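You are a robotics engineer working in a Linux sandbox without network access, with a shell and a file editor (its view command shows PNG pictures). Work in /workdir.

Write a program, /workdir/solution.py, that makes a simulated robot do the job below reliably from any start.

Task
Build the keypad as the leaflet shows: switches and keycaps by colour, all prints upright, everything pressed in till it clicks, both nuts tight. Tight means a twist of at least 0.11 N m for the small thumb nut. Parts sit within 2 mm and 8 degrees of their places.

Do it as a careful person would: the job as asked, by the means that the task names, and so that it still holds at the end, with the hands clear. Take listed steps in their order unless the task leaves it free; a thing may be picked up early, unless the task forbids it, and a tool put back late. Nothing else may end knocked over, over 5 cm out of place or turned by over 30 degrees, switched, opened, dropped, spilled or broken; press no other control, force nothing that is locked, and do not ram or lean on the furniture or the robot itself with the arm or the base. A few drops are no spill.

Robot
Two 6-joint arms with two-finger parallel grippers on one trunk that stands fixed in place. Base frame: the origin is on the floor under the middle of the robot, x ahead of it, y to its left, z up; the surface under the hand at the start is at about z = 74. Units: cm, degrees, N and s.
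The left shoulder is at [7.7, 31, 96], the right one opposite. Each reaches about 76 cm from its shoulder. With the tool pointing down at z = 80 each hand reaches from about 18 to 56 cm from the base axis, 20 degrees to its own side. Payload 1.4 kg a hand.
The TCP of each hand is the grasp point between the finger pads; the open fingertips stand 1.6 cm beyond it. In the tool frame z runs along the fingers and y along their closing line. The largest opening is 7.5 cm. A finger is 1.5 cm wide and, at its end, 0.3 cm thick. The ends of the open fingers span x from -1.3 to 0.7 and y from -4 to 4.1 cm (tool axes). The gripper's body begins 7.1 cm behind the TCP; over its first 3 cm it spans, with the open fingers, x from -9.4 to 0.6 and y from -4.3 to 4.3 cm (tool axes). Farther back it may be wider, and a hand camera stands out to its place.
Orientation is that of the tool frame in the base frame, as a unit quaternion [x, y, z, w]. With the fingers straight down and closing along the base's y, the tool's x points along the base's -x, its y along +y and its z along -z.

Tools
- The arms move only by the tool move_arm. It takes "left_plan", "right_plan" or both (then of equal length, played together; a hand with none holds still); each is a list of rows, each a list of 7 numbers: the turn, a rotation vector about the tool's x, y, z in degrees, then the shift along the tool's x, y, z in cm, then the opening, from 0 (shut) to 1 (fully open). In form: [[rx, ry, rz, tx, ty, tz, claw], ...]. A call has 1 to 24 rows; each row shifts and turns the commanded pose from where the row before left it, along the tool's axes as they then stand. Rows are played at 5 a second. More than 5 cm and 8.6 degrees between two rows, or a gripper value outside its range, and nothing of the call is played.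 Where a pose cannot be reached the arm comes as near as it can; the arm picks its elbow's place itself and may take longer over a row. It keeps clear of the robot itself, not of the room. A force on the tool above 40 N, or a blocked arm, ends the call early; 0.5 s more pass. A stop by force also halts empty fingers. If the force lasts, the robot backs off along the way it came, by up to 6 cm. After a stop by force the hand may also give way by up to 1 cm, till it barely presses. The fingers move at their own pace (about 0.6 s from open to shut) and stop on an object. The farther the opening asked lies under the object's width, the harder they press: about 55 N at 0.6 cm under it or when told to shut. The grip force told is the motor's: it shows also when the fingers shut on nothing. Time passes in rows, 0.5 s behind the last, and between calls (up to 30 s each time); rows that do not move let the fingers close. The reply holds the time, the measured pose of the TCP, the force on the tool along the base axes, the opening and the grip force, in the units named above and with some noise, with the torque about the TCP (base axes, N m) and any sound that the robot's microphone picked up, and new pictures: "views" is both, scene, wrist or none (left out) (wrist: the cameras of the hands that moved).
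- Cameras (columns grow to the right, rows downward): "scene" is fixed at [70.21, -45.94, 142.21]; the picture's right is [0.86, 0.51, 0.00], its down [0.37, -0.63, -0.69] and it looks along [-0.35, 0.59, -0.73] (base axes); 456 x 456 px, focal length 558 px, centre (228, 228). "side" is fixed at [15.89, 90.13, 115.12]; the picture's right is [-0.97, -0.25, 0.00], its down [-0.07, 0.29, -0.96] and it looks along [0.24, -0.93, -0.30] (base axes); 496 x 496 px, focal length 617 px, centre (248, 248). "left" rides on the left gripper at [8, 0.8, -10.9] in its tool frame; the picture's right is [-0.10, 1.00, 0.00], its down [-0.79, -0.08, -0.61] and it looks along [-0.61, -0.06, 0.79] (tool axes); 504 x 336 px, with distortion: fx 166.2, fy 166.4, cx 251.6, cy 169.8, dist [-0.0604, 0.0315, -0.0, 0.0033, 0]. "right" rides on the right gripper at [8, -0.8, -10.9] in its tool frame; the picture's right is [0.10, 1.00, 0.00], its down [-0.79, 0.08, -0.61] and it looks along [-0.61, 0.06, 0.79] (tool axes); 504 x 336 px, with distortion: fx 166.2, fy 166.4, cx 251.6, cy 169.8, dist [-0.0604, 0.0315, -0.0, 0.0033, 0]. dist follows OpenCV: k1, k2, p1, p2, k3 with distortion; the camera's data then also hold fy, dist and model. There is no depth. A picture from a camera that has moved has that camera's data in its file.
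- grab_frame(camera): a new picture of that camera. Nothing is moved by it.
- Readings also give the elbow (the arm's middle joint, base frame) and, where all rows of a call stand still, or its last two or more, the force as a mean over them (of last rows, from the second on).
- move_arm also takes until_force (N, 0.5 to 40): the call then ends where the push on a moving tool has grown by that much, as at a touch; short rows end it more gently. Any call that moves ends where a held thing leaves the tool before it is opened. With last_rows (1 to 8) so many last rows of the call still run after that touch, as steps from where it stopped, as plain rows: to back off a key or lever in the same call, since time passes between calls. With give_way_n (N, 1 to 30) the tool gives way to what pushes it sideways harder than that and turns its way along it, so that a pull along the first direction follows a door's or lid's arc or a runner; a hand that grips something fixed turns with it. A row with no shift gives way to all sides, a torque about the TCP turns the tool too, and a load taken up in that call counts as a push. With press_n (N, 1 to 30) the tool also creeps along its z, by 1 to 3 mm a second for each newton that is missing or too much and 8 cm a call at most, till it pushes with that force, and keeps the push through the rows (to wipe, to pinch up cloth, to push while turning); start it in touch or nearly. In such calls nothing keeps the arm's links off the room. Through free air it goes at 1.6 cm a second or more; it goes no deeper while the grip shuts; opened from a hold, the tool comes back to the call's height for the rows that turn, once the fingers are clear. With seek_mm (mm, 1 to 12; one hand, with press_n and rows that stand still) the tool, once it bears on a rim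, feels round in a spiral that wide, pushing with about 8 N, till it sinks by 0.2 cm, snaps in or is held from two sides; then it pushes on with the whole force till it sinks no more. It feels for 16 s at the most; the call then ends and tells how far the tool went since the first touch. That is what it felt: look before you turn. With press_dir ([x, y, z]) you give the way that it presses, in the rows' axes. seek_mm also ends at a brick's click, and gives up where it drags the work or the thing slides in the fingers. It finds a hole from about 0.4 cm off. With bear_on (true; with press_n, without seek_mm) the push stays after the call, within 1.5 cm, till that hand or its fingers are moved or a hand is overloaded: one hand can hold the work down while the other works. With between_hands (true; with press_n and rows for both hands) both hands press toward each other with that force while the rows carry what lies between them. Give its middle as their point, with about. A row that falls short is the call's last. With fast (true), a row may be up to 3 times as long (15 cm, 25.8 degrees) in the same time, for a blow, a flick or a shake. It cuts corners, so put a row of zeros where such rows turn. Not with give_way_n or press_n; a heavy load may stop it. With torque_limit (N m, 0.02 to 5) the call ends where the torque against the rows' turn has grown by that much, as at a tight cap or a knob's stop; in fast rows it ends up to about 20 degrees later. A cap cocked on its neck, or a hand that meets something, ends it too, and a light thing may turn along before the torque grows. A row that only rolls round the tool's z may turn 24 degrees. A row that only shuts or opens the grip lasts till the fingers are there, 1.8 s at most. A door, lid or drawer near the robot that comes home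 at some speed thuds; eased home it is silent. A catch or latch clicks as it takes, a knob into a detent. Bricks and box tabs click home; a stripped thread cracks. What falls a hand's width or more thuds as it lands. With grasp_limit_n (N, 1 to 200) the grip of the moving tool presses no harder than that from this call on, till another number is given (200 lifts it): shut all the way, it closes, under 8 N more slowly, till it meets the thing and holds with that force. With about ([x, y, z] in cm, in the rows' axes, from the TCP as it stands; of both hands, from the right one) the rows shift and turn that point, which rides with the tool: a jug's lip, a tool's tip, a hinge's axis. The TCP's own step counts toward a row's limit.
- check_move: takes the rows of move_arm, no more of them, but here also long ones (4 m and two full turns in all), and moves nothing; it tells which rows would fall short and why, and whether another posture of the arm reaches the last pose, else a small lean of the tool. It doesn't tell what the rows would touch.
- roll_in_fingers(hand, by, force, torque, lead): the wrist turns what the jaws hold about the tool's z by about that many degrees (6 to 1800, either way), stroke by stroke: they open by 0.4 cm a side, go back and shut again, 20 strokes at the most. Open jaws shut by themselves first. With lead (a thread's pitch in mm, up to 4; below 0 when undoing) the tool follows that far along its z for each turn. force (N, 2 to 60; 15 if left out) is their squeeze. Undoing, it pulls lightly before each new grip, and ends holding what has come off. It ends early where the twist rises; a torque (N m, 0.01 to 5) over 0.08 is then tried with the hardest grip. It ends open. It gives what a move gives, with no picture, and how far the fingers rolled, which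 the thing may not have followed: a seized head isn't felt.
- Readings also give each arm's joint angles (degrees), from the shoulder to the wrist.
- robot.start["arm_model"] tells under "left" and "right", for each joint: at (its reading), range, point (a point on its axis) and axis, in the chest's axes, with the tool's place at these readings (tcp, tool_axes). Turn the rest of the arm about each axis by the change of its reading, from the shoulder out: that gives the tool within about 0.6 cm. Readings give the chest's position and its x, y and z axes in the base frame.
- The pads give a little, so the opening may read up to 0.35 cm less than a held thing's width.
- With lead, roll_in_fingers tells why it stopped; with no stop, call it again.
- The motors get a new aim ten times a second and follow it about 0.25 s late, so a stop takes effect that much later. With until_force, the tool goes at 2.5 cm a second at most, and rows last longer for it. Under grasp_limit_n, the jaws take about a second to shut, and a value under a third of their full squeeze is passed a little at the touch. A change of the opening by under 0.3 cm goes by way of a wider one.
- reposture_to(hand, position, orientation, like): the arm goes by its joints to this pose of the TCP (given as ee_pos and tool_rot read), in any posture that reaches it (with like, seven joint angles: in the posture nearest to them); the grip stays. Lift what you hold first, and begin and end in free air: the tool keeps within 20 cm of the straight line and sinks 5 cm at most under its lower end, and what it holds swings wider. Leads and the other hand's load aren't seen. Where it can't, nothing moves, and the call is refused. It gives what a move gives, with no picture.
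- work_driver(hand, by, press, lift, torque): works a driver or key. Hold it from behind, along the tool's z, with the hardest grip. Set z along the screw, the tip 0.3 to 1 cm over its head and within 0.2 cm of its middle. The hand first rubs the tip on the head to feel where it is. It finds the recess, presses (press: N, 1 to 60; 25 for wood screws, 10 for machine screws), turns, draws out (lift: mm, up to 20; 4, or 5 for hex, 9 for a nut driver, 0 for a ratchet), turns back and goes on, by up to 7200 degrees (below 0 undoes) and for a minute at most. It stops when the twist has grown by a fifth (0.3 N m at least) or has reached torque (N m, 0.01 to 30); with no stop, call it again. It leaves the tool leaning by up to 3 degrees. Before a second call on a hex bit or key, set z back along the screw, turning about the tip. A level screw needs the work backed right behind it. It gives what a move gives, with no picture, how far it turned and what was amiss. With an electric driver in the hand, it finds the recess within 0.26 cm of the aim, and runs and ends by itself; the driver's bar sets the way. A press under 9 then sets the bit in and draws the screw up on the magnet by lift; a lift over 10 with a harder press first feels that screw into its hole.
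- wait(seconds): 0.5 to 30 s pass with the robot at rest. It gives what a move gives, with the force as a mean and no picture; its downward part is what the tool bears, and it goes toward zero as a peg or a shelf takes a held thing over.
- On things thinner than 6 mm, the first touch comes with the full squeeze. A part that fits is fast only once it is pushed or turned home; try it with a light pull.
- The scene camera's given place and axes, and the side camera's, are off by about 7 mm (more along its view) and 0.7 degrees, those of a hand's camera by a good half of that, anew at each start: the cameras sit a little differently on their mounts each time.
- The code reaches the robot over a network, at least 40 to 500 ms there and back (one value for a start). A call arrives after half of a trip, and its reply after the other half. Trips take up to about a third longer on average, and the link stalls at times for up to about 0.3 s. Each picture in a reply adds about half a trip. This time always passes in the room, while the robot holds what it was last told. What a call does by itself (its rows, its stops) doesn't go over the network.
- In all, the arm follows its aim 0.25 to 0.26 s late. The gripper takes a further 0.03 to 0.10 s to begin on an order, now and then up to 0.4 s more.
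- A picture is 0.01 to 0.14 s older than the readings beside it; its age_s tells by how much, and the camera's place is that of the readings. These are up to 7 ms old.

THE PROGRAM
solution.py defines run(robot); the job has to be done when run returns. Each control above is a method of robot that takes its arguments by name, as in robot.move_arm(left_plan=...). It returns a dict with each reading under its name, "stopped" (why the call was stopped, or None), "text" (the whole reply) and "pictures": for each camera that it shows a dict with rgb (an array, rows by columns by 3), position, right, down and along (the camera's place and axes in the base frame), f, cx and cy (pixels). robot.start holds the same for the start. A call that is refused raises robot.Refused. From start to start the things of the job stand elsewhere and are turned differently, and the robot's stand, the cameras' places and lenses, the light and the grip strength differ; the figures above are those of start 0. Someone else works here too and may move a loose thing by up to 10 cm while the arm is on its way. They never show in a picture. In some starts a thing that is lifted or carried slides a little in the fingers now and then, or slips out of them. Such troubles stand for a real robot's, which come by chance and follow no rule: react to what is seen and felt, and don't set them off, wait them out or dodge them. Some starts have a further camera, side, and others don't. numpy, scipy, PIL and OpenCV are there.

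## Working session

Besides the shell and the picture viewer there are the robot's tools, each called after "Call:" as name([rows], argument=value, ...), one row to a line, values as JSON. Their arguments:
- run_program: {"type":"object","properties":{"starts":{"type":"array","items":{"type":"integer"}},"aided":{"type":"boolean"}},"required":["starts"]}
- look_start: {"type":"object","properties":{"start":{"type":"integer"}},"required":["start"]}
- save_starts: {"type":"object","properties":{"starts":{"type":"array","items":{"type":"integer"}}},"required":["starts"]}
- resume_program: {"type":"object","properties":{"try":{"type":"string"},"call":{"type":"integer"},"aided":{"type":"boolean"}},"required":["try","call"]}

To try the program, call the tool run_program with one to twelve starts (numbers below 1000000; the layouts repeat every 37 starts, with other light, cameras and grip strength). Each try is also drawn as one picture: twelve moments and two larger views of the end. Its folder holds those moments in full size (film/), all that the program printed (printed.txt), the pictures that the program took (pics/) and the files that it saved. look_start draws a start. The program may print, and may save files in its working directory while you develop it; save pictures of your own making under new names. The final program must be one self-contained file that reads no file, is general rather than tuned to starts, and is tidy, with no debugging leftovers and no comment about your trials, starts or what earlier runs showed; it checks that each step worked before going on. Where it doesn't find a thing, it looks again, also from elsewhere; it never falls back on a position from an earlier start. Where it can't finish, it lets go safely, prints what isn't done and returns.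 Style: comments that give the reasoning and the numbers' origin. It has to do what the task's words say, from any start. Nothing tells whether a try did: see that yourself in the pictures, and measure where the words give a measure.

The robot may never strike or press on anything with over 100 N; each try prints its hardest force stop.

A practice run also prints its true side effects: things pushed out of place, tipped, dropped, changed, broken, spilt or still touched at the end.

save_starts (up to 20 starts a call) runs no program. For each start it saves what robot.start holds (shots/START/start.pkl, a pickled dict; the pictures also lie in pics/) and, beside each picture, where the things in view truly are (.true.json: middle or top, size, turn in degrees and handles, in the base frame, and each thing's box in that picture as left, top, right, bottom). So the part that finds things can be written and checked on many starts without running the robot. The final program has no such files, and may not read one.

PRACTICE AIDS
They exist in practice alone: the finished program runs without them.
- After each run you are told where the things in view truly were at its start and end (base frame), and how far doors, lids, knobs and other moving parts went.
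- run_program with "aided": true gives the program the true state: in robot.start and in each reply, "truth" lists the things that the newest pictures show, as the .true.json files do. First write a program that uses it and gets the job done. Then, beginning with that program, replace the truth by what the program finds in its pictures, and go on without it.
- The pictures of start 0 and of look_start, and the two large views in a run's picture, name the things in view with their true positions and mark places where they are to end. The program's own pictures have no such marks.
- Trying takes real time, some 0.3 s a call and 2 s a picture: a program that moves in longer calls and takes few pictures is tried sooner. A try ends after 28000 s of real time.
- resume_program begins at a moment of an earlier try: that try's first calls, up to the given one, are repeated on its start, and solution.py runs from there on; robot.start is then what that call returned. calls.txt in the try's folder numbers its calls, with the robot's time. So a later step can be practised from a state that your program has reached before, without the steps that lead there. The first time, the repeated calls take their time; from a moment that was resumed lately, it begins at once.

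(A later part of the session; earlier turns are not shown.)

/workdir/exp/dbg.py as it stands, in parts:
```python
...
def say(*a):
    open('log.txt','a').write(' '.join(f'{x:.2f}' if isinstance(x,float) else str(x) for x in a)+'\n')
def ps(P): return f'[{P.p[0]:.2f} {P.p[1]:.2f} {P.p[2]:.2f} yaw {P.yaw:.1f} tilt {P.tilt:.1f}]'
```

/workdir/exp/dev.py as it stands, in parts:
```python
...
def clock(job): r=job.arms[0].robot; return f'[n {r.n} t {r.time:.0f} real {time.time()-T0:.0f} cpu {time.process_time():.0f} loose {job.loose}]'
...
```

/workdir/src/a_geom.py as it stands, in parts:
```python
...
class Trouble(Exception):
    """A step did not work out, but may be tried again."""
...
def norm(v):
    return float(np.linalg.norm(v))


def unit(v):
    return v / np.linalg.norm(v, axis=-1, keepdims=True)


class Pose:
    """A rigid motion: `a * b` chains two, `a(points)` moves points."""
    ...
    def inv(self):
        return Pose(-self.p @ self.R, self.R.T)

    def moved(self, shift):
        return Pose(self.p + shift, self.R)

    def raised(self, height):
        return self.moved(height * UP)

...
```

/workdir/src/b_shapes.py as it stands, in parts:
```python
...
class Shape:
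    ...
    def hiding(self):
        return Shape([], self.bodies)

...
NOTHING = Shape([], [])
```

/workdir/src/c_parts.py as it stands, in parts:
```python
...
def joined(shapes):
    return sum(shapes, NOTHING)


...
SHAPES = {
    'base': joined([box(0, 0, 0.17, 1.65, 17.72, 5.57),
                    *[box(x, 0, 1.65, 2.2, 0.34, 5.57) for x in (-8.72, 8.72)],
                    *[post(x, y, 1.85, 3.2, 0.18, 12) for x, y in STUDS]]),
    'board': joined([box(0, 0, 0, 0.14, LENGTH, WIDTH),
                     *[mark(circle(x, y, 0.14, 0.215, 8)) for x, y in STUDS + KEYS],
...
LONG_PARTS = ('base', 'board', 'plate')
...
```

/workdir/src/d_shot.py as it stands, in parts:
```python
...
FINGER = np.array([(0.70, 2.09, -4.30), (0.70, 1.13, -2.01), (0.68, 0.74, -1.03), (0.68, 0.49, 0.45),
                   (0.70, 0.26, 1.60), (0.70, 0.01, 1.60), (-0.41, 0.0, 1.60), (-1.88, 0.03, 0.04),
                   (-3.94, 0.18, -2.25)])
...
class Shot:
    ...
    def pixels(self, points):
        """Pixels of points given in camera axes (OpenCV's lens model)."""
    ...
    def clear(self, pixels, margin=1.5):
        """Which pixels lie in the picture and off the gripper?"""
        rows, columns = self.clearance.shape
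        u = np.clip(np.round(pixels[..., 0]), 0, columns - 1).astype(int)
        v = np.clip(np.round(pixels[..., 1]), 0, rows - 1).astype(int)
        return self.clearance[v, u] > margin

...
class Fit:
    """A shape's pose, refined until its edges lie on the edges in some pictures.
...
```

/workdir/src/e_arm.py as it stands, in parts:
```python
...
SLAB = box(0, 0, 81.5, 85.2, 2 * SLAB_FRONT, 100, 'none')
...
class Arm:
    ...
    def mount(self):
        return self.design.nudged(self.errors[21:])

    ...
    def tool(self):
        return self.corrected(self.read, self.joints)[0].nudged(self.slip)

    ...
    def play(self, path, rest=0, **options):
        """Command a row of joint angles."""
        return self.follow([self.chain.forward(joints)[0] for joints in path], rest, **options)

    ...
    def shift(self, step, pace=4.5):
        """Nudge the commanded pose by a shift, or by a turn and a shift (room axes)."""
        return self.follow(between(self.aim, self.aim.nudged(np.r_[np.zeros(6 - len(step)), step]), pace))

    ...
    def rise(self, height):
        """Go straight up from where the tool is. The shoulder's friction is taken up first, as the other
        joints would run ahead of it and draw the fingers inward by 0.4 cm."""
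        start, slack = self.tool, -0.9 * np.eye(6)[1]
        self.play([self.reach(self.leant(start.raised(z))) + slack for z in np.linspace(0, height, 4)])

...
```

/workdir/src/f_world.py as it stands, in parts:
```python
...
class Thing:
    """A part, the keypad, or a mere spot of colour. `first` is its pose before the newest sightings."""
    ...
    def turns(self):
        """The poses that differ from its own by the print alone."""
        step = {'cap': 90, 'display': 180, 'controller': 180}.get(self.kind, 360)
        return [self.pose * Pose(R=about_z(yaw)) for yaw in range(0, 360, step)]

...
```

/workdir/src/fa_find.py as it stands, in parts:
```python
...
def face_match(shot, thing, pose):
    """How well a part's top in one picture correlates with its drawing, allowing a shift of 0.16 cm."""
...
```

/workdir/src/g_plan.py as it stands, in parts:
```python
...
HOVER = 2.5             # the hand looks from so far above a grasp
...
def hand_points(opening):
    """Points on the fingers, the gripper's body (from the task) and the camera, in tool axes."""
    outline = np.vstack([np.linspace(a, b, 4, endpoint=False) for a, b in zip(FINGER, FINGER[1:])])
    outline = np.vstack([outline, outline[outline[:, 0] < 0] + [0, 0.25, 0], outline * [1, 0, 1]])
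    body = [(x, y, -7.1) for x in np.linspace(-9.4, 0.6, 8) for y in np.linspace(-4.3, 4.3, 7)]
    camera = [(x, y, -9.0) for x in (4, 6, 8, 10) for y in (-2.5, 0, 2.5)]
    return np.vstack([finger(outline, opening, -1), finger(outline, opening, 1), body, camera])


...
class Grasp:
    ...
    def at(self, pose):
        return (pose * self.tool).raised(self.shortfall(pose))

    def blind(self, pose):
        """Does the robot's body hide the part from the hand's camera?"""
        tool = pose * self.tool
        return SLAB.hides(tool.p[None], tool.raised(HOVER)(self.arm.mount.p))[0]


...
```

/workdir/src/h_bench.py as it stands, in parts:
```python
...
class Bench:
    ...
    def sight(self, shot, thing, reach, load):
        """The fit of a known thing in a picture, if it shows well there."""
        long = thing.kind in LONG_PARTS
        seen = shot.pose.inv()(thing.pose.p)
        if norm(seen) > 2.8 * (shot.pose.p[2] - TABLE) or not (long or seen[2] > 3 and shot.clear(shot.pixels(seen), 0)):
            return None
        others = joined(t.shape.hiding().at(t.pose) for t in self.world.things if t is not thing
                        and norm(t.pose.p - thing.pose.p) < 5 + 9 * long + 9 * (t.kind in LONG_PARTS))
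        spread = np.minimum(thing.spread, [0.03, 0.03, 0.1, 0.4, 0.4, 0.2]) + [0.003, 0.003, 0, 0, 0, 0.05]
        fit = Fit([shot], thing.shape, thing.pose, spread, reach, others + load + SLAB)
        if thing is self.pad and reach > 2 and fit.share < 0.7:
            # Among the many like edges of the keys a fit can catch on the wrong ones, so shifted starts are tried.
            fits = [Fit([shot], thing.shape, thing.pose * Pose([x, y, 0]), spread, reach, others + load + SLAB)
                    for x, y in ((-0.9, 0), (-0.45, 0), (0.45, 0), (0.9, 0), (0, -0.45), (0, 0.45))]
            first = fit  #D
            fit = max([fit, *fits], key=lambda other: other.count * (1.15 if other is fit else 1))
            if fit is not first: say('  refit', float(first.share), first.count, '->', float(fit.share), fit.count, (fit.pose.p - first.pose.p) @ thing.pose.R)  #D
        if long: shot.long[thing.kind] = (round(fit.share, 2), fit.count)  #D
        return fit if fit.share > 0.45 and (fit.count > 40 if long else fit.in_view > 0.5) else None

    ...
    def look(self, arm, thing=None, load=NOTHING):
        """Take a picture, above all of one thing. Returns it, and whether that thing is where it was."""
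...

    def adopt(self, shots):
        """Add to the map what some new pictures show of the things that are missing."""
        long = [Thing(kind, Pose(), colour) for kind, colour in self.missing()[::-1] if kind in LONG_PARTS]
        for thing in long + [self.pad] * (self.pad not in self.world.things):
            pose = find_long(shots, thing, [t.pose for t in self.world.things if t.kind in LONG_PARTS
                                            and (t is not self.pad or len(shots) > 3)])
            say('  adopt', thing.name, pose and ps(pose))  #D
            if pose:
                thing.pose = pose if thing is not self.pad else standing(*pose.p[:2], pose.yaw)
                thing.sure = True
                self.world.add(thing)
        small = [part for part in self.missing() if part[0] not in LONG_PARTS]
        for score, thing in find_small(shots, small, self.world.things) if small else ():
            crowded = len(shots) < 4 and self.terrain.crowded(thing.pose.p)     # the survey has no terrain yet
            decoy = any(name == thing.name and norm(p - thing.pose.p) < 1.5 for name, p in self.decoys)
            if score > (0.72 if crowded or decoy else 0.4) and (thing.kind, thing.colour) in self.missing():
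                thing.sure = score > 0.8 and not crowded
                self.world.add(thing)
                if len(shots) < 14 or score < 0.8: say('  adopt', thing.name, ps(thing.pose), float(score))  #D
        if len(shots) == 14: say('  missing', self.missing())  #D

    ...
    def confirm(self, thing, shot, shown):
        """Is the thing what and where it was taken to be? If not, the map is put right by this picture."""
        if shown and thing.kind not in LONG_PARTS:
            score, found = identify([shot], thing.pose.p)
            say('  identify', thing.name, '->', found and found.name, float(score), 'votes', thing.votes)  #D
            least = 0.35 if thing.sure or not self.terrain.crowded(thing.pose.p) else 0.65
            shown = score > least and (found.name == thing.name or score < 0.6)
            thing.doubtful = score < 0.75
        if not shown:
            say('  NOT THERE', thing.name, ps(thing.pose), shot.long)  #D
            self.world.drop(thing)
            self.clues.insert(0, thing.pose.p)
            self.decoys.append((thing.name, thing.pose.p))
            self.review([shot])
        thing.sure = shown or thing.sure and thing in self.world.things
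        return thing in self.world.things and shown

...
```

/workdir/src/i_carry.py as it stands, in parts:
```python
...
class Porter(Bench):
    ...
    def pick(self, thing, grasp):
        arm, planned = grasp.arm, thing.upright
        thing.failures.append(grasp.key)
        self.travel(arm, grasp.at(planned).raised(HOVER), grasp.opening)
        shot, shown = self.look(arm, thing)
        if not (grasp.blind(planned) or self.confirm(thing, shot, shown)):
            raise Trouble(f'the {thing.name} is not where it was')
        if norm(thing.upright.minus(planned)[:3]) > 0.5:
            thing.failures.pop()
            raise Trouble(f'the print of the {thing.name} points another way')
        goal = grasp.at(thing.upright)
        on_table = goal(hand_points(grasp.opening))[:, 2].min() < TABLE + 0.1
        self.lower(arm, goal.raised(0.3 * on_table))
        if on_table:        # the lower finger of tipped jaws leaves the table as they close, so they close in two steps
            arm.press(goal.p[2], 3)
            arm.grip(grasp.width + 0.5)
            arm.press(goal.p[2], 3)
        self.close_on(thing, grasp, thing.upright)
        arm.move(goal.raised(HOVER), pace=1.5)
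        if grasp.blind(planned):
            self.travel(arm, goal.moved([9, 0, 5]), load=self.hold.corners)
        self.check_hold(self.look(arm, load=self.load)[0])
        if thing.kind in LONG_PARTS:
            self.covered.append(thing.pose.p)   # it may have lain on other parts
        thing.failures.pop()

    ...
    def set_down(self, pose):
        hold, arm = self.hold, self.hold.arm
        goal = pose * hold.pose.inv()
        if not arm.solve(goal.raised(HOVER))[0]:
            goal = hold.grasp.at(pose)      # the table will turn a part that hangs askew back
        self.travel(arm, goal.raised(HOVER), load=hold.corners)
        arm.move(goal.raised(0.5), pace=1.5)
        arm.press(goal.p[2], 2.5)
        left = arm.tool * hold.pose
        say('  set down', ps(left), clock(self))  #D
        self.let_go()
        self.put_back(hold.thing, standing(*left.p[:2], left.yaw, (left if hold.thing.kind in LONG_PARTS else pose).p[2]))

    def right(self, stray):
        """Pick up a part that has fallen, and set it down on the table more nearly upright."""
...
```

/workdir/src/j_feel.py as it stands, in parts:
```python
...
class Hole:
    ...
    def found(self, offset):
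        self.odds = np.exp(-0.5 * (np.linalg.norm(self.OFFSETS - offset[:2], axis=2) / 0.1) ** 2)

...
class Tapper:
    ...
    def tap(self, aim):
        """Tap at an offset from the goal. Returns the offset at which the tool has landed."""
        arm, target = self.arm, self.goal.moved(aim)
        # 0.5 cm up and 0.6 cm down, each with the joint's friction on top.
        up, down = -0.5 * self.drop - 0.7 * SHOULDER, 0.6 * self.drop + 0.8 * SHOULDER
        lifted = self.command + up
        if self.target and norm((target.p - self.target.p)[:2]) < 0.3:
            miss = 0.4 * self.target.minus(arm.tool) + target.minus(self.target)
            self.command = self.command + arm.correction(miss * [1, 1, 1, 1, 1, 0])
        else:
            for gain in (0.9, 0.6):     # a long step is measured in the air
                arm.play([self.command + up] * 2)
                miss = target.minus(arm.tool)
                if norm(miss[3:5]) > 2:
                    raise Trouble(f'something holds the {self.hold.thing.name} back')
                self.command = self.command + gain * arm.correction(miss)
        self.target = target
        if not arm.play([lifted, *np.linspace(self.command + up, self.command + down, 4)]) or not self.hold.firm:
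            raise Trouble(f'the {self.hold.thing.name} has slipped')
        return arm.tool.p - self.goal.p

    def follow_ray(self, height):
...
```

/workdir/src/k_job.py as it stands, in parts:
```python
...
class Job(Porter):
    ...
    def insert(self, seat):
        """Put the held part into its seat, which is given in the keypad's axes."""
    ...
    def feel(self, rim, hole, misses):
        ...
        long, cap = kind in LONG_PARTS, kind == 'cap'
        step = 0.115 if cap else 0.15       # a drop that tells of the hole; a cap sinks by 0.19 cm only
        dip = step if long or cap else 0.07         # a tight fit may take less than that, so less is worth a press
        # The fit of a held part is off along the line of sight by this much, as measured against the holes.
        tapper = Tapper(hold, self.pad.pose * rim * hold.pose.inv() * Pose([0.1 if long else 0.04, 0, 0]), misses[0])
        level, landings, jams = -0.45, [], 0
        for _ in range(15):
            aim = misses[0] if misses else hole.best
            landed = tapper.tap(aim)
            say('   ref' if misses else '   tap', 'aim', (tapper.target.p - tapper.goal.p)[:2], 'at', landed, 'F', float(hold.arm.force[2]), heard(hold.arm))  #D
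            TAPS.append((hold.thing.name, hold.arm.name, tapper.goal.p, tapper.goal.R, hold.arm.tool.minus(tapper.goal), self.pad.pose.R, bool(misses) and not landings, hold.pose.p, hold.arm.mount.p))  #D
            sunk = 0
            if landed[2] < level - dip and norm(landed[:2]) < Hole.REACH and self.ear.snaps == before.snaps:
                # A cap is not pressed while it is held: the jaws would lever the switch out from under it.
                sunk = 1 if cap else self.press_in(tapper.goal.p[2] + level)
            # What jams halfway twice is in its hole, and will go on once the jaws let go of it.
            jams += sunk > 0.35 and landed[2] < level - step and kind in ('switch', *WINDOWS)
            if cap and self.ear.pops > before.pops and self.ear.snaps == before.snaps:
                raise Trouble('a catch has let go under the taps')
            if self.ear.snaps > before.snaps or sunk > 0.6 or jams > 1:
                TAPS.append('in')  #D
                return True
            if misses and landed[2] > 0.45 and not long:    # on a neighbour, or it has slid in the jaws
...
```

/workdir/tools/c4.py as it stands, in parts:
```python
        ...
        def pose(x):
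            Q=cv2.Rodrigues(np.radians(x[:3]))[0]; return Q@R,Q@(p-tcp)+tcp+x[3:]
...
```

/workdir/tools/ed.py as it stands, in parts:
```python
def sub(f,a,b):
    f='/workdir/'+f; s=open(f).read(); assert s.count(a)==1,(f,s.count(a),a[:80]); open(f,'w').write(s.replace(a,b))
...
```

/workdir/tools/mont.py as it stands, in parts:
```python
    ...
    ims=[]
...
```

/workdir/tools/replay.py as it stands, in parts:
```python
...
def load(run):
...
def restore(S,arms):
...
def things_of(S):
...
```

View /tmp/show.png

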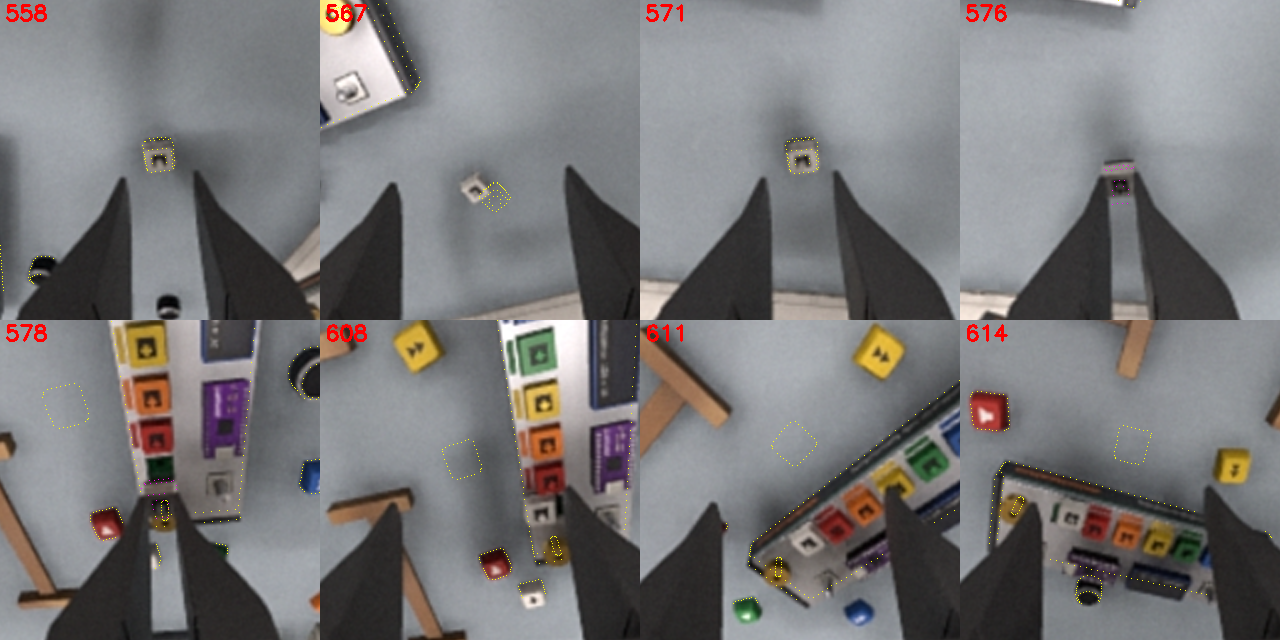

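```bash
cd /workdir; cat > tools/hoverfit.py <<'E'
"""Re-fit the thing under each pick hover from shifted starts; compare with the in-hand offset that followed."""
from replay import *
import re,glob
for run in sys.argv[1:]:
    D,arms=load(run); S=D['shots']
    for i,s in enumerate(S[:-1]):
        nx=S[i+1]
        if s['hold'] or not nx['hold'] or nx['hold'][0] in LONG_PARTS or s['arm']!=nx['arm']: continue
        a,sh=restore(s,arms); tool=sh.pose*a.mount.inv()
        T=[t for t in things_of(s) if (t.kind,t.colour)==nx['hold'][:2]]
        if not T: continue
        t=min(T,key=lambda t:norm(t.pose.p-tool.p))
        if norm(t.pose.p-tool.p)>7: continue
        later=[u for u in S[i+2:i+3] if u['hold']]
        inhand=later[0]['hold'][2][0]-nx['hold'][2][0] if later else np.nan
        ray=unit((t.pose.p-sh.pose.p)*[1,1,0])
        spread=np.minimum(t.spread,[0.03,0.03,0.1,0.4,0.4,0.2])+[0.003,0.003,0,0,0,0.05]
        fits=[Fit([sh],t.shape,t.pose.moved(d*ray),spread,3) for d in (0,-0.7,-0.35,0.35,0.7)]
        def fm(f):
            t2=Thing(t.kind,f.pose,t.colour); return max(face_match(sh,t2,p) or 0 for p in t2.turns())
        cs=[f.count for f in fits]; ms=[fm(f) for f in fits]; ds=[(f.pose.p-t.pose.p)@tool.R[:,0] for f in fits]
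        b=int(np.argmax(cs)); c=int(np.argmax([f.share+m for f,m in zip(fits,ms)]))
        if abs(inhand)>0.2 or abs(ds[b])>0.15 or abs(ds[c])>0.15:
            print(run[4:],s['n'],t.name,'inhand %.2f'%inhand,'| count',cs[0],'->',cs[b],'d %.2f'%ds[b],'| share+face %.2f %.2f -> %.2f %.2f d %.2f'%(fits[0].share,ms[0],fits[c].share,ms[c],ds[c]))
E
cat tools/lib.py; cd tools; time python hoverfit.py $(ls ../runs | grep -E "^03[57]_")
```

```text
import glob,pickle,sys,json,time,os
sys.path.insert(0,'/workdir/tools')
from mont import mont
for f in sorted(glob.glob('/workdir/src/*.py')): exec(compile(open(f).read(),f,'exec'))
np.set_printoptions(precision=2, suppress=True, linewidth=170)
exec(open('/workdir/exp/dbg.py').read())
class FakeRobot:
    def __init__(s,start): s.start=start
start1006 1255 red cap inhand 0.54 | count 31 -> 32 d -0.00 | share+face 0.97 0.98 -> 1.00 0.98 d -0.00
start1007 99 nut inhand 0.23 | count 28 -> 28 d 0.01 | share+face 0.82 0.96 -> 0.82 0.96 d 0.02
start1007 432 yellow switch inhand 0.27 | count 31 -> 47 d 0.42 | share+face 0.56 0.55 -> 0.85 0.85 d 0.42
start1007 531 white switch inhand 0.43 | count 31 -> 47 d 0.42 | share+face 0.56 0.23 -> 0.85 0.78 d 0.42
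start1007 559 blue cap inhand 0.22 | count 26 -> 27 d 0.02 | share+face 0.81 0.97 -> 0.84 0.97 d 0.02
start1009 414 blue switch inhand -0.34 | count 50 -> 51 d -0.00 | share+face 0.91 0.68 -> 0.93 0.68 d -0.00
start1009 924 white cap inhand -0.26 | count 23 -> 24 d -0.00 | share+face 0.70 0.97 -> 0.73 0.97 d -0.00
start1015 821 white cap inhand 0.67 | count 17 -> 25 d 0.64 | share+face 0.52 0.14 -> 0.76 0.89 d 0.64
start1021 356 controller inhand -0.26 | count 61 -> 74 d -0.29 | share+face 0.60 0.59 -> 0.73 0.84 d -0.29
start1021 560 white switch inhand 0.37 | count 33 -> 43 d 0.37 | share+face 0.60 0.35 -> 0.78 0.80 d 0.37
start1021 589 blue cap inhand 0.27 | count 33 -> 33 d 0.01 | share+face 1.00 0.96 -> 1.00 0.96 d 0.01
start1023 247 nut inhand 0.27 | count 33 -> 33 d -0.00 | share+face 0.97 0.96 -> 0.97 0.96 d -0.00
start1023 619 white switch inhand 0.54 | count 25 -> 47 d 0.51 | share+face 0.45 0.12 -> 0.85 0.85 d 0.51
start1025 568 white switch inhand 0.19 | count 27 -> 39 d 0.39 | share+face 0.54 0.26 -> 0.80 0.72 d 0.39
start1025 858 white cap inhand -0.27 | count 18 -> 18 d 0.01 | share+face 0.55 0.98 -> 0.55 0.98 d 0.01
start1033 277 nut inhand 0.23 | count 33 -> 33 d -0.00 | share+face 0.97 0.91 -> 0.97 0.91 d -0.01
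start1035 375 controller inhand -0.01 | count 58 -> 74 d -0.31 | share+face 0.67 0.34 -> 0.85 0.58 d -0.31
start1035 451 blue switch inhand -0.21 | count 52 -> 52 d 0.01 | share+face 0.95 0.69 -> 0.95 0.69 d 0.01
start1036 511 white switch inhand 0.24 | count 37 -> 46 d 0.39 | share+face 0.67 0.29 -> 0.84 0.79 d 0.39
start1008 459 blue switch inhand 0.24 | count 54 -> 54 d -0.00 | share+face 0.98 0.78 -> 0.98 0.78 d -0.00
start1008 629 white switch inhand 0.52 | count 35 -> 50 d 0.36 | share+face 0.64 0.34 -> 0.91 0.82 d 0.36
start1014 526 yellow switch inhand 0.37 | count 34 -> 48 d 0.39 | share+face 0.62 0.34 -> 0.87 0.74 d 0.39
start1017 598 white switch inhand 0.41 | count 39 -> 48 d 0.36 | share+face 0.71 0.40 -> 0.87 0.81 d 0.36
start1022 478 yellow switch inhand 0.33 | count 36 -> 46 d 0.38 | share+face 0.65 0.32 -> 0.84 0.77 d 0.38
start1022 503 orange switch inhand 0.44 | count 35 -> 49 d 0.39 | share+face 0.64 0.43 -> 0.89 0.84 d 0.39
start1022 571 white switch inhand 0.32 | count 47 -> 47 d -0.00 | share+face 0.85 0.75 -> 0.85 0.76 d -0.00
start1022 878 green cap inhand 0.30 | count 29 -> 30 d -0.01 | share+face 0.91 0.98 -> 0.94 0.98 d -0.01
start1024 540 white switch inhand 0.25 | count 33 -> 45 d 0.41 | share+face 0.60 0.20 -> 0.82 0.83 d 0.41
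start1024 825 white cap inhand 0.38 | count 24 -> 24 d 0.01 | share+face 0.73 0.96 -> 0.73 0.96 d 0.01
start1026 687 white switch inhand 0.25 | count 36 -> 54 d 0.39 | share+face 0.65 0.21 -> 0.98 0.83 d 0.39
start1027 639 white switch inhand 0.27 | count 47 -> 47 d 0.00 | share+face 0.85 0.77 -> 0.85 0.77 d -0.00
start1028 599 red switch inhand -0.20 | count 46 -> 46 d -0.00 | share+face 0.84 0.68 -> 0.84 0.68 d 0.00
start1028 866 blue cap inhand 0.24 | count 33 -> 33 d 0.01 | share+face 1.00 0.99 -> 1.00 0.99 d 0.00
start1028 1304 white cap inhand 0.20 | count 25 -> 25 d -0.00 | share+face 0.78 0.96 -> 0.78 0.96 d 0.00
start1029 431 controller inhand -0.21 | count 79 -> 79 d 0.01 | share+face 0.80 0.78 -> 0.80 0.78 d 0.01
start1032 619 yellow switch inhand nan | count 36 -> 43 d 0.37 | share+face 0.65 0.41 -> 0.78 0.76 d 0.37
start1032 1265 green cap inhand 0.34 | count 31 -> 32 d 0.00 | share+face 0.94 0.98 -> 0.97 0.98 d 0.00
real	0m16.489s
user	0m16.047s
sys	0m0.352s
```

```bash
cd /workdir; cat > tools/hoverfit2.py <<'E'
from replay import *
n=0
for run in sys.argv[1:]:
    D,arms=load(run); S=D['shots']
    for s in S[14:]:
        a,sh=restore(s,arms); T=things_of(s)
        load_=SHAPES[s['hold'][0]].hiding().at(sh.pose*a.mount.inv()*Pose(*s['hold'][2:])) if s['hold'] else NOTHING
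        for t in T:
            seen=sh.pose.inv()(t.pose.p)
            if t.kind in LONG_PARTS or norm(seen)>23 or not(seen[2]>3 and sh.clear(sh.pixels(seen),0)): continue
            others=joined(u.shape.hiding().at(u.pose) for u in T if u is not t and norm(u.pose.p-t.pose.p)<5+9*(u.kind in LONG_PARTS))+load_+SLAB
            ray=unit((t.pose.p-sh.pose.p)*[1,1,0])
            spread=np.minimum(t.spread,[0.03,0.03,0.1,0.4,0.4,0.2])+[0.003,0.003,0,0,0,0.05]
            f0=Fit([sh],t.shape,t.pose,spread,6,others); n+=1
            if f0.share>0.75: continue
            fits=[f0]+[Fit([sh],t.shape,f0.pose.moved(d*ray),spread,3,others) for d in (-0.7,-0.35,0.35,0.7)]
            f=max(fits,key=lambda o:o.count*(1.15 if o is f0 else 1))
            def fm(f):
                t2=Thing(t.kind,f.pose,t.colour); return max(face_match(sh,t2,p) or 0 for p in t2.turns())
            if f is not f0 and f.share>0.45 and f.in_view>0.5 and norm(f.pose.p-f0.pose.p)>0.12:
                print(run[9:],s['n'],t.name,'dist %.0f view %.2f share %.2f->%.2f face %.2f->%.2f  off map %.2f->%.2f'%(norm(seen),f.in_view,f0.share,f.share,fm(f0),fm(f),norm(f0.pose.p-t.pose.p),norm(f.pose.p-t.pose.p)))
print(n)
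E
cd tools; time python hoverfit2.py 037_start1008 037_start1014 037_start1017 037_start1022 037_start1024 037_start1028 037_start1032 035_start1006 035_start1021
```

```text
1008 322 yellow switch dist 15 view 1.00 share 0.57->0.78 face 0.58->0.73  off map 0.28->0.02
1008 629 white switch dist 18 view 1.00 share 0.64->0.91 face 0.34->0.82  off map 0.01->0.36
1014 306 orange switch dist 19 view 1.00 share 0.75->0.98 face 0.52->0.86  off map 0.10->0.28
1014 331 orange switch dist 19 view 1.00 share 0.67->0.95 face 0.52->0.84  off map 0.10->0.28
1014 484 white switch dist 17 view 1.00 share 0.62->0.78 face 0.30->0.72  off map 0.04->0.36
1014 526 white switch dist 19 view 1.00 share 0.61->0.70 face -0.00->0.66  off map 0.13->0.40
1014 526 yellow switch dist 18 view 1.00 share 0.62->0.91 face 0.35->0.74  off map 0.02->0.39
1014 532 white switch dist 18 view 1.00 share 0.56->0.78 face -0.07->0.60  off map 0.06->0.48
1014 757 orange cap dist 15 view 1.00 share 0.52->0.89 face 0.94->0.98  off map 0.01->0.17
1017 598 white switch dist 18 view 1.00 share 0.69->0.87 face 0.40->0.81  off map 0.01->0.36
1017 688 white cap dist 22 view 1.00 share 0.46->0.57 face 0.97->0.97  off map 0.01->0.25
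1022 132 white switch dist 19 view 1.00 share 0.51->0.85 face 0.10->0.69  off map 0.02->0.50
1022 132 yellow switch dist 18 view 1.00 share 0.62->0.87 face 0.37->0.82  off map 0.09->0.32
1022 141 white switch dist 18 view 1.00 share 0.45->0.87 face 0.09->0.65  off map 0.07->0.50
1022 141 yellow switch dist 16 view 1.00 share 0.51->0.82 face 0.33->0.77  off map 0.05->0.40
1022 143 white switch dist 23 view 1.00 share 0.59->0.78 face 0.34->0.70  off map 0.03->0.34
1022 478 white switch dist 21 view 1.00 share 0.56->0.85 face -0.09->0.52  off map 0.18->0.45
1022 478 yellow switch dist 19 view 1.00 share 0.65->0.84 face 0.33->0.77  off map 0.02->0.38
1022 503 orange switch dist 18 view 1.00 share 0.62->0.85 face 0.43->0.84  off map 0.02->0.39
1022 567 white switch dist 23 view 1.00 share 0.28->0.54 face 0.35->-0.08  off map 0.80->1.06
1024 535 white switch dist 18 view 1.00 share 0.58->0.85 face 0.16->0.85  off map 0.02->0.41
1024 540 white switch dist 18 view 1.00 share 0.62->0.82 face 0.21->0.83  off map 0.01->0.41
1028 779 knob dist 19 view 1.00 share 0.66->0.84 face -0.08->0.74  off map 0.02->0.56
1028 789 white switch dist 18 view 1.00 share 0.55->0.82 face 0.32->0.87  off map 0.01->0.41
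1028 815 white switch dist 18 view 0.98 share 0.59->0.78 face 0.28->0.82  off map 0.40->0.01
1032 619 yellow switch dist 19 view 1.00 share 0.60->0.82 face 0.42->0.76  off map 0.01->0.37
1032 705 yellow switch dist 21 view 1.00 share 0.65->0.87 face 0.34->0.60  off map 0.36->0.03
1032 815 yellow switch dist 18 view 0.78 share 0.31->0.79 face 0.00->0.00  off map 0.88->0.02
1032 1061 yellow switch dist 20 view 1.00 share 0.61->0.86 face 0.59->0.78  off map 0.16->0.23
1032 1110 yellow switch dist 21 view 1.00 share 0.49->0.86 face 0.30->0.54  off map 0.40->0.00
1032 1146 yellow switch dist 20 view 1.00 share 0.61->0.93 face 0.65->0.79  off map 0.38->0.04
1032 1240 yellow switch dist 20 view 1.00 share 0.59->0.96 face 0.61->0.81  off map 0.27->0.23
1032 1275 yellow switch dist 18 view 1.00 share 0.58->0.84 face 0.47->0.85  off map 0.39->0.02
1032 1371 yellow switch dist 21 view 1.00 share 0.59->0.94 face 0.17->0.53  off map 0.25->0.33
1032 1429 yellow switch dist 21 view 1.00 share 0.58->0.87 face 0.21->0.58  off map 0.45->0.01
1032 1438 yellow switch dist 19 view 1.00 share 0.53->0.93 face 0.27->0.81  off map 0.33->0.10
1032 1514 yellow switch dist 21 view 1.00 share 0.56->0.78 face 0.38->0.70  off map 0.46->0.01
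1032 1554 yellow switch dist 22 view 1.00 share 0.53->0.92 face 0.32->0.52  off map 0.45->0.01
1032 1859 yellow switch dist 17 view 1.00 share 0.61->0.78 face 0.62->0.84  off map 0.04->0.26
1032 1866 yellow switch dist 16 view 1.00 share 0.55->0.86 face 0.55->0.86  off map 0.02->0.31
1032 1893 yellow switch dist 21 view 1.00 share 0.51->0.84 face 0.22->0.60  off map 0.44->0.01
1006 118 display dist 21 view 1.00 share 0.44->0.60 face 0.81->0.77  off map 0.64->0.14
1006 126 display dist 21 view 1.00 share 0.57->0.75 face 0.49->0.69  off map 0.13->0.29
1006 362 display dist 18 view 1.00 share 0.54->0.77 face 0.45->0.81  off map 0.60->0.04
1006 369 display dist 17 view 1.00 share 0.41->0.67 face 0.55->0.83  off map 0.59->0.08
1006 684 red switch dist 21 view 0.77 share 0.20->0.47 face -0.10->0.00  off map 1.56->2.36
1006 1663 white cap dist 20 view 0.69 share 0.55->0.64 face 0.00->0.00  off map 0.03->0.58
1006 1791 white cap dist 20 view 0.84 share 0.48->0.56 face 0.75->0.03  off map 0.02->0.57
1021 82 white switch dist 20 view 1.00 share 0.58->0.84 face 0.27->0.74  off map 0.42->0.02
1021 164 white switch dist 22 view 1.00 share 0.53->0.78 face 0.17->0.73  off map 0.52->0.02
1021 178 white switch dist 23 view 1.00 share 0.39->0.75 face 0.16->0.81  off map 0.53->0.02
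1021 239 white switch dist 23 view 1.00 share 0.64->0.75 face 0.30->0.77  off map 0.41->0.02
1021 249 white switch dist 16 view 1.00 share 0.62->0.67 face 0.41->0.23  off map 0.35->0.35
1021 356 controller dist 19 view 1.00 share 0.48->0.71 face 0.60->0.83  off map 0.17->0.35
1021 394 white switch dist 21 view 1.00 share 0.51->0.84 face 0.16->0.71  off map 0.49->0.02
1021 429 white switch dist 20 view 1.00 share 0.56->0.82 face 0.26->0.74  off map 0.45->0.02
1021 462 white switch dist 20 view 1.00 share 0.67->0.82 face 0.37->0.76  off map 0.39->0.02
1021 495 white switch dist 20 view 1.00 share 0.65->0.80 face 0.50->0.76  off map 0.07->0.29
1021 555 white switch dist 19 view 1.00 share 0.60->0.82 face 0.19->0.81  off map 0.02->0.39
1021 560 white switch dist 19 view 1.00 share 0.62->0.78 face 0.35->0.81  off map 0.02->0.36
1021 781 white cap dist 19 view 1.00 share 0.52->0.62 face -0.00->0.97  off map 0.01->0.57
1863
real	0m18.717s
user	0m18.729s
sys	0m0.144s
```

```bash
cd /workdir; cat tools/ed.py; cat > /tmp/e1.py <<'E'
import sys; sys.path.insert(0,'/workdir/tools')
from ed import *
H,C,G,J,K='src/h_bench.py','src/i_carry.py','src/g_plan.py','src/j_feel.py','src/k_job.py'
s=open('/workdir/'+H).read()
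a=s.index("        fit = Fit([shot], thing.shape, thing.pose, spread, reach, others + load + SLAB)\n"); b=s.index("        if long: shot.long[")
s=s[:a]+'''
        def fitted(pose, reach):
            return Fit([shot], thing.shape, pose, spread, reach, others + load + SLAB)
        first, more = fitted(thing.pose, reach), []
        # Among like edges a fit can catch on the wrong ones, so shifted starts are tried if it is a poor one:
        # along the row of keys, or along the line of sight, where a part's foot passes for its top.
        if reach > 2 and thing is self.pad and first.share < 0.7:
            more = [fitted(thing.pose * Pose([x, y, 0]), reach)
                    for x, y in ((-0.9, 0), (-0.45, 0), (0.45, 0), (0.9, 0), (0, -0.45), (0, 0.45))]
        elif reach > 2 and not long and first.share < 0.75 and norm(seen) < 23:
            ahead = unit((thing.pose.p - shot.pose.p) * [1, 1, 0])
            more = [fit for s in (-0.7, -0.35, 0.35, 0.7) if (fit := fitted(first.pose.moved(s * ahead), 3)).share > 0.65]
        fit = max([first, *more], key=lambda other: other.count * (1.15 if other is first else 1))
        if fit is not first: say('  refit', thing.name, float(first.share), first.count, '->', float(fit.share), fit.count, (fit.pose.p - first.pose.p) @ thing.pose.R)  #D
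'''+s[b:]
open('/workdir/'+H,'w').write(s)
sub(H,'''            decoy = any(name == thing.name and norm(p - thing.pose.p) < 1.5 for name, p in self.decoys)
            if score > (0.72 if crowded or decoy else 0.4)''','''            if score > (0.72 if crowded or self.rejections(thing) else 0.4)''')
sub(H,'''    def adopt(self, shots):''','''    def rejections(self, thing):
        """How often a thing has been sought at its place in vain."""
        return sum(name == thing.name and norm(p - thing.pose.p) < 1.5 for name, p in self.decoys)

    def adopt(self, shots):''')
sub(H,'''        """Is the thing what and where it was taken to be? If not, the map is put right by this picture."""
        if shown and thing.kind not in LONG_PARTS:
''','''        """Is the thing what and where it was taken to be? If not, the map is put right by this picture.
        For one that other views keep finding there beyond doubt, its outline is enough."""
        if shown and thing.kind not in LONG_PARTS and not (thing.sure and self.rejections(thing) > 1):
''')
sub(H,'''            shown = score > least and (found.name == thing.name or score < 0.6)
''','''            shaded = thing.sure and thing.colour == 'white'     # in the hand's shadow it is like none of the paints
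            shown = score > least and (score < 0.6 or found.kind == thing.kind and (shaded or found.colour == thing.colour))
''')
sub(C,'''        shot, shown = self.look(arm, thing)
        if not (grasp.blind(planned)''','''        shot, shown = self.look(arm, thing)
        if thing.kind not in LONG_PARTS and face_match(shot, thing, thing.pose) is None:    # a finger hides its top
            say('  second look', grasp.at(thing.upright).p - arm.tool.p)  #D
            arm.shift(grasp.at(thing.upright).raised(HOVER + 1.5).p - arm.tool.p)
            shot, shown = self.look(arm, thing)
        if not (grasp.blind(planned)''')
sub(C,'''        say('  set down', ps(left), clock(self))  #D
''','''        say('  set down', ps(left), clock(self))  #D
        if arm.tool.p[2] > goal.p[2] + 0.8:     # the hand rests on something, which the opening fingers would rake
            say('  HIGH')  #D
            arm.rise(0.6)
''')
sub(G,'''    outline = np.vstack([outline, outline[outline[:, 0] < 0] + [0, 0.25, 0], outline * [1, 0, 1]])
''','''    back = np.linspace(FINGER[-1], (-8.4, 0.2, -7.1), 5, endpoint=False)    # the back edge runs on to the body
    outline = np.vstack([outline, outline[outline[:, 0] < 0] + [0, 0.25, 0], outline * [1, 0, 1], back, back + [0, 1, 0]])
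''')
sub(J,'''        """Tap at an offset from the goal. Returns the offset at which the tool has landed."""''','''        """Tap at an offset from the goal. Returns the offset at which the tool has landed, or None
        if the part is slipping out of the jaws."""''')
sub(J,'''        if not arm.play([lifted, *np.linspace(self.command + up, self.command + down, 4)]) or not self.hold.firm:
            raise Trouble(f'the {self.hold.thing.name} has slipped')
        return arm.tool.p - self.goal.p
''','''        if arm.play([lifted, *np.linspace(self.command + up, self.command + down, 4)]) and self.hold.firm:
            return arm.tool.p - self.goal.p
        if self.hold.firm or arm.opening > self.hold.grasp.width:
            raise Trouble(f'the {self.hold.thing.name} has caught on something')
        return None
''')
sub(K,'''            landed = tapper.tap(aim)
''','''            landed = tapper.tap(aim)
            if landed is None and (kind == 'switch' or cap and not misses):
                say('  SLIPS OVER SEAT', hold.arm.opening)  #D
                return True     # it is likely in its place, where it would be hard to see; a press will tell
            if landed is None:
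                raise Trouble(f'the {hold.thing.name} has slipped')
''')
E
python /tmp/e1.py && ./build.sh && cd tools && cat pickcost.py && python pickcost.py 037_start1008 037_start1014 037_start1017 037_start1022 037_start1028 037_start1029 2>&1 | tail -12
```

```text
def sub(f,a,b):
    f='/workdir/'+f; s=open(f).read(); assert s.count(a)==1,(f,s.count(a),a[:80]); open(f,'w').write(s.replace(a,b))
def cut(f,start,end,b):
    """replace from `start` up to (not including) `end`"""
    f='/workdir/'+f; s=open(f).read(); assert s.count(start)==1,(f,s.count(start),start); i=s.index(start); j=s.index(end,i+1) if end else len(s); open(f,'w').write(s[:i]+b+s[j:])
from replay import *
import re
def extra(te,g,pose):
    pts=g.at(pose)(hand_points(g.width+SPARE)); pts=pts[pts[:,2]>TABLE+0.05]; b=te.bound[te.cells(pts)]
    d=np.where(b<te.TALL,b-pts[:,2],-9); return max(0,(min(d.max(),5)-1)/0.8)**2
for run in sys.argv[1:]:
    D,arms=load(run); log=open(f'/workdir/runs/{run}/log.txt').read()
    parts=[(m[0],float(m[1]),float(m[2]),int(m[3])) for m in re.findall(r'PART (.*?) \[(\S+) (\S+) .*\[n (\d+)',log)]
    te=Terrain(); k=0; out=[]; SH=D['shots']
    for name,x,y,n in parts:
        while k<len(SH) and SH[k]['n']<=n:
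            a,sh=restore(SH[k],arms); T=things_of(SH[max(k,13)])
            for t in T: t.sure=True
            te.carve(sh,T); k+=1
        if name in('board','plate'): continue
        B=bench_of(D,arms,SH[k-1]); B.terrain=te
        c=[t for t in B.world.things if t.name==name and norm(t.pose.p[:2]-[x,y])<1]
        if not c: continue
        P=Planner(B,c[0]); o=P.options(c[0].upright,False)
        old=o[0][0] if o else np.inf; new=min([cost+extra(te,g,c[0].upright) for cost,g in o]+[np.inf])
        out.append((new,old,name,x,y))
    print(run,[f'{n:.1f}/{o:.1f} {nm} {x:.0f},{y:.0f}' for n,o,nm,x,y in sorted(out)[::-1][:5]],flush=True)
037_start1008 ['2.3/2.3 nut 63,-5', '1.4/1.4 blue switch 45,31', '1.1/1.1 yellow cap 57,-4', '1.0/1.0 nut 62,14', '1.0/1.0 controller 60,9']
037_start1014 ['1.1/1.1 orange cap 36,-23', '0.8/0.8 display 57,-8', '0.8/0.8 controller 54,3', '0.6/0.6 nut 57,8', '0.6/0.6 yellow switch 52,20']
037_start1017 ['4.7/4.7 controller 66,-21', '2.2/2.2 display 64,-2', '1.9/1.9 knob 68,23', '1.6/1.6 white switch 61,8', '1.4/1.4 yellow switch 64,12']
037_start1022 ['1.7/1.7 nut 65,-15', '1.4/1.4 knob 62,5', '0.7/0.7 blue cap 53,2', '0.6/0.6 display 58,12', '0.3/0.3 yellow switch 58,24']
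037_start1028 ['2.1/2.1 knob 64,2', '1.7/1.7 white switch 64,-3', '1.1/1.1 yellow switch 60,9', '1.0/1.0 nut 57,4', '0.9/0.9 knob 61,-18']
037_start1029 ['9.8/6.1 yellow switch 62,14', '1.5/1.5 controller 59,-4', '1.4/1.4 nut 66,17', '1.1/1.1 orange cap 62,-21', '0.9/0.9 white switch 57,7']
```

```bash
cd /workdir; (timeout 110 python tools/smoke.py 3 > /tmp/smoke3.txt 2>&1 &) ; for r in 1028 1030; do echo == $r; grep -B22 -A8 "TAKE OUT" runs/037_start$r/log.txt | grep -v "lowered\|in hand\|identify" | cut -c1-160; done
```

```text
== 1028
   tap aim [0. 0.] at [-0.05 -0.04 -0.31] F 3.00 
  IN orange cap right residual [ 0.02  0.02 -0.08] [ 0.04 -0.02  0.07] [n 994 t 1735 real 2500 cpu 109 loose 0]
   touch orange cap right 16 [-0.06  0.24  0.39] F [ 0.4  0.6 -0.1] 
   poke 8 orange cap [-0.22  0.7   0.99] F [2.2 0.7 5.6]  [n 1006 t 1750 real 2518 cpu 109 loose 0]
   poke 14 orange cap [-0.27  0.83  1.08] F [ 1.8  1.  10.7]  [n 1007 t 1752 real 2521 cpu 109 loose 0]
  way to poke orange cap right 60 0 0.00
  pad [43.62 -2.46 74.05 yaw -78.6 tilt 0.3] (0.8, 393) slip [ 0.02 -0.1   0.02] [ 0.01  0.03 -0.05] [n 1012 t 1761 real 2535 cpu 111 loose 0]
   touch orange cap right 0 [-0.06  0.18  0.46] F [-0.9 -0.8 -0.9] 
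   poke 8 orange cap [-0.14  0.28  0.78] F [ 0.3 -0.5  5.1]  [n 1026 t 1778 real 2550 cpu 111 loose 0]
   poke 14 orange cap [-0.11  0.35  0.92] F [-1.2  0.3 10.6]  [n 1027 t 1779 real 2553 cpu 111 loose 0]
  way to poke orange cap right 60 0 0.00
  pad [43.63 -2.46 74.05 yaw -78.6 tilt 0.3] (0.78, 382) slip [-0.01 -0.13  0.09] [ 0.03  0.04 -0.04] [n 1032 t 1787 real 2563 cpu 112 loose 0]
   touch orange cap right 0 [-0.1   0.27  0.23] F [-1.7 -0.6  0.7] 
   poke 8 orange cap [-0.3   0.73  1.11] F [-0.4  1.2  5.8]  [n 1039 t 1796 real 2571 cpu 112 loose 0]
   poke 14 orange cap [-0.27  0.74  1.23] F [ 1.3  1.5 10.1]  [n 1040 t 1798 real 2574 cpu 112 loose 0]
  TAKE OUT orange cap
  stray? orange cap 0.72 [41.13 -3.79 75.18 yaw -79.8 tilt 119.9]
  stray! orange cap 0.80 [40.88 -3.93 75.00 yaw -84.7 tilt 94.0] [n 1057 t 1825 real 2603 cpu 115 loose 0]
  right orange cap cost 9.06 left 180 0.50 39 -32 tilt 94.05 -> 23.05
  TROUBLE a finger stands on something [n 1068 t 1842 real 2628 cpu 116 loose 0]
  search cap orange [40.36 -3.98 74.06] 0
  stray? orange cap 0.77 [40.56 -3.65 74.71 yaw 23.4 tilt 45.2]
  stray! orange cap 0.79 [40.94 -3.86 74.93 yaw -79.2 tilt 93.3] [n 1086 t 1872 real 2664 cpu 119 loose 0]
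  right orange cap cost 8.79 right 180 0.50 39 -32 tilt 93.32 -> 22.32
--
  pad [43.57 -2.35 74.05 yaw -78.5 tilt 0.3] (0.82, 373) slip [ 0.09 -0.13 -0.21] [-0.01 -0.11 -0.01] [n 1125 t 1932 real 2731 cpu 122 loose 0]
   ref aim [-0.24 -0.56] at [-0.31 -0.43 -0.17] F 4.10 
   tap aim [0. 0.] at [-0.09 -0.02 -0.31] F 3.50 
  IN orange cap right residual [ 0.06 -0.05 -0.09] [-0.04 -0.05  0.09] [n 1132 t 1942 real 2746 cpu 122 loose 0]
   touch orange cap right -8 [0.02 0.21 0.57] F [-0.7 -0.8  0.5] 
   poke 8 orange cap [-0.27  0.7   1.06] F [0.  0.5 4.9]  [n 1141 t 1954 real 2763 cpu 123 loose 0]
   poke 14 orange cap [-0.4   0.75  1.22] F [ 1.6  2.1 10.7]  [n 1142 t 1956 real 2765 cpu 123 loose 0]
  way to poke orange cap right 60 0 0.00
  pad [43.52 -2.37 74.05 yaw -78.4 tilt 0.3] (0.8, 396) slip [-0.07 -0.12 -0.06] [-0.   -0.04 -0.02] [n 1147 t 1964 real 2776 cpu 124 loose 0]
   touch orange cap right 0 [-0.12  0.21  0.6 ] F [-1.3 -0.9  0.8] 
   poke 8 orange cap [-0.02  0.24  0.73] F [2.5 1.  7.4]  [n 1153 t 1972 real 2784 cpu 124 loose 0]
   poke 14 orange cap [-0.02  0.27  0.85] F [ 0.4 -0.2 13.2]  [n 1154 t 1974 real 2790 cpu 124 loose 0]
  way to poke orange cap right 60 0 0.00
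  pad [43.62 -2.39 74.05 yaw -78.6 tilt 0.3] (0.76, 354) slip [-0.07 -0.08  0.06] [-0.    0.03 -0.08] [n 1159 t 1982 real 2801 cpu 126 loose 0]
   touch orange cap right 0 [-0.01  0.18  0.56] F [-0.8 -0.8  0.9] 
   poke 8 orange cap [0.09 0.3  0.79] F [2.6 0.3 6.5]  [n 1165 t 1990 real 2808 cpu 126 loose 0]
   poke 14 orange cap [0.1  0.36 0.91] F [ 0.8 -0.1 12.2]  [n 1166 t 1991 real 2811 cpu 126 loose 0]
  TAKE OUT orange cap
  adopt orange cap [37.10 -4.35 74.00 yaw -23.6 tilt 0.0] 1.05
  TROUBLE the orange cap does not click [n 1174 t 2003 real 2824 cpu 126 loose 0]
PART orange cap [37.10 -4.35 74.00 yaw -23.6 tilt 0.0] votes [1.65 1.3  1.49 1.27] [n 1174 t 2003 real 2824 cpu 126 loose 0]
  plan orange cap cost 3.29 right 90 0 (0, 0, 0) ('via', '[31.20 -0.20 74.00 yaw 0.0 tilt 0.0]', 'left', 0, 8, 0)
  grip 1.71 off [-0.03 -0.24  0.31] F [-1.2  0.2  6.5]
== 1030
  pad [42.35 9.34 74.04 yaw -90.4 tilt 0.3] (0.75, 340) slip [-0.46  0.18  0.12] [-0.08 -0.03 -0.18] [n 868 t 1382 real 2242 cpu 86 loose 0]
   ref aim [-0.35 -0.5 ] at [-0.27 -0.47 -0.09] F 2.80 
   tap aim [0. 0.] at [-0.07 -0.06 -0.3 ] F 2.20 
  IN orange cap right residual [ 0.02  0.03 -0.1 ] [ 0.05 -0.03  0.09] [n 875 t 1391 real 2256 cpu 86 loose 0]
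   touch orange cap right 16 [-0.07  0.19  0.48] F [ 0.2 -0.1  0.5] 
   poke 8 orange cap [-0.27  0.19  0.78] F [1.1 1.7 9.3]  [n 886 t 1403 real 2272 cpu 86 loose 0]
   poke 14 orange cap [-0.4   0.22  0.95] F [ 0.7  2.3 13.2]  [n 887 t 1405 real 2274 cpu 86 loose 0]
  way to poke orange cap left 0 0 0.00
  pad [42.34 9.31 74.04 yaw -90.3 tilt 0.3] (0.82, 433) slip [-0.01 -0.03 -0.12] [-0.09 -0.09 -0.03] [n 894 t 1418 real 2291 cpu 88 loose 0]
   touch orange cap left 0 [0.18 0.19 0.58] F [-1.1  0.1  2.2] 
   poke 8 orange cap [0.13 0.23 0.63] F [0.6 0.4 4.7]  [n 901 t 1426 real 2299 cpu 88 loose 0]
   poke 14 orange cap [0.1  0.28 0.64] F [ 0.1 -0.1 11. ]  [n 902 t 1427 real 2302 cpu 88 loose 0]
  way to poke orange cap left 0 0 0.00
  pad [42.33 9.30 74.04 yaw -90.3 tilt 0.3] (0.8, 408) slip [ 0.12 -0.08 -0.02] [-0.02  0.   -0.04] [n 907 t 1435 real 2313 cpu 90 loose 0]
   touch orange cap left 0 [0.07 0.19 0.57] F [-0.7  0.5  1.3] 
   poke 8 orange cap [0.02 0.23 0.62] F [0.7 0.5 4.7]  [n 913 t 1442 real 2321 cpu 90 loose 0]
   poke 14 orange cap [0.06 0.22 0.69] F [ 0.  -0.2 11. ]  [n 914 t 1444 real 2324 cpu 90 loose 0]
  TAKE OUT orange cap
  stray? orange cap 0.95 [31.05 13.03 75.01 yaw 25.9 tilt 103.9]
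  stray! orange cap 0.90 [31.01 13.07 75.06 yaw 25.3 tilt 100.9] [n 931 t 1467 real 2351 cpu 93 loose 0]
  right orange cap cost 8.89 left 0 0.25 -32 39 tilt 100.95 -> 29.95
  TROUBLE a finger stands on something [n 940 t 1478 real 2371 cpu 94 loose 0]
  search cap orange [31.23 12.61 74.13] 0
  stray? orange cap 0.94 [30.98 13.08 75.06 yaw 27.8 tilt 98.5]
  stray! orange cap 0.87 [30.98 13.07 75.09 yaw 26.6 tilt 101.2] [n 956 t 1501 real 2403 cpu 97 loose 1]
  right orange cap cost 9.01 right 180 0.25 39 -32 tilt 101.23 -> 30.23
```

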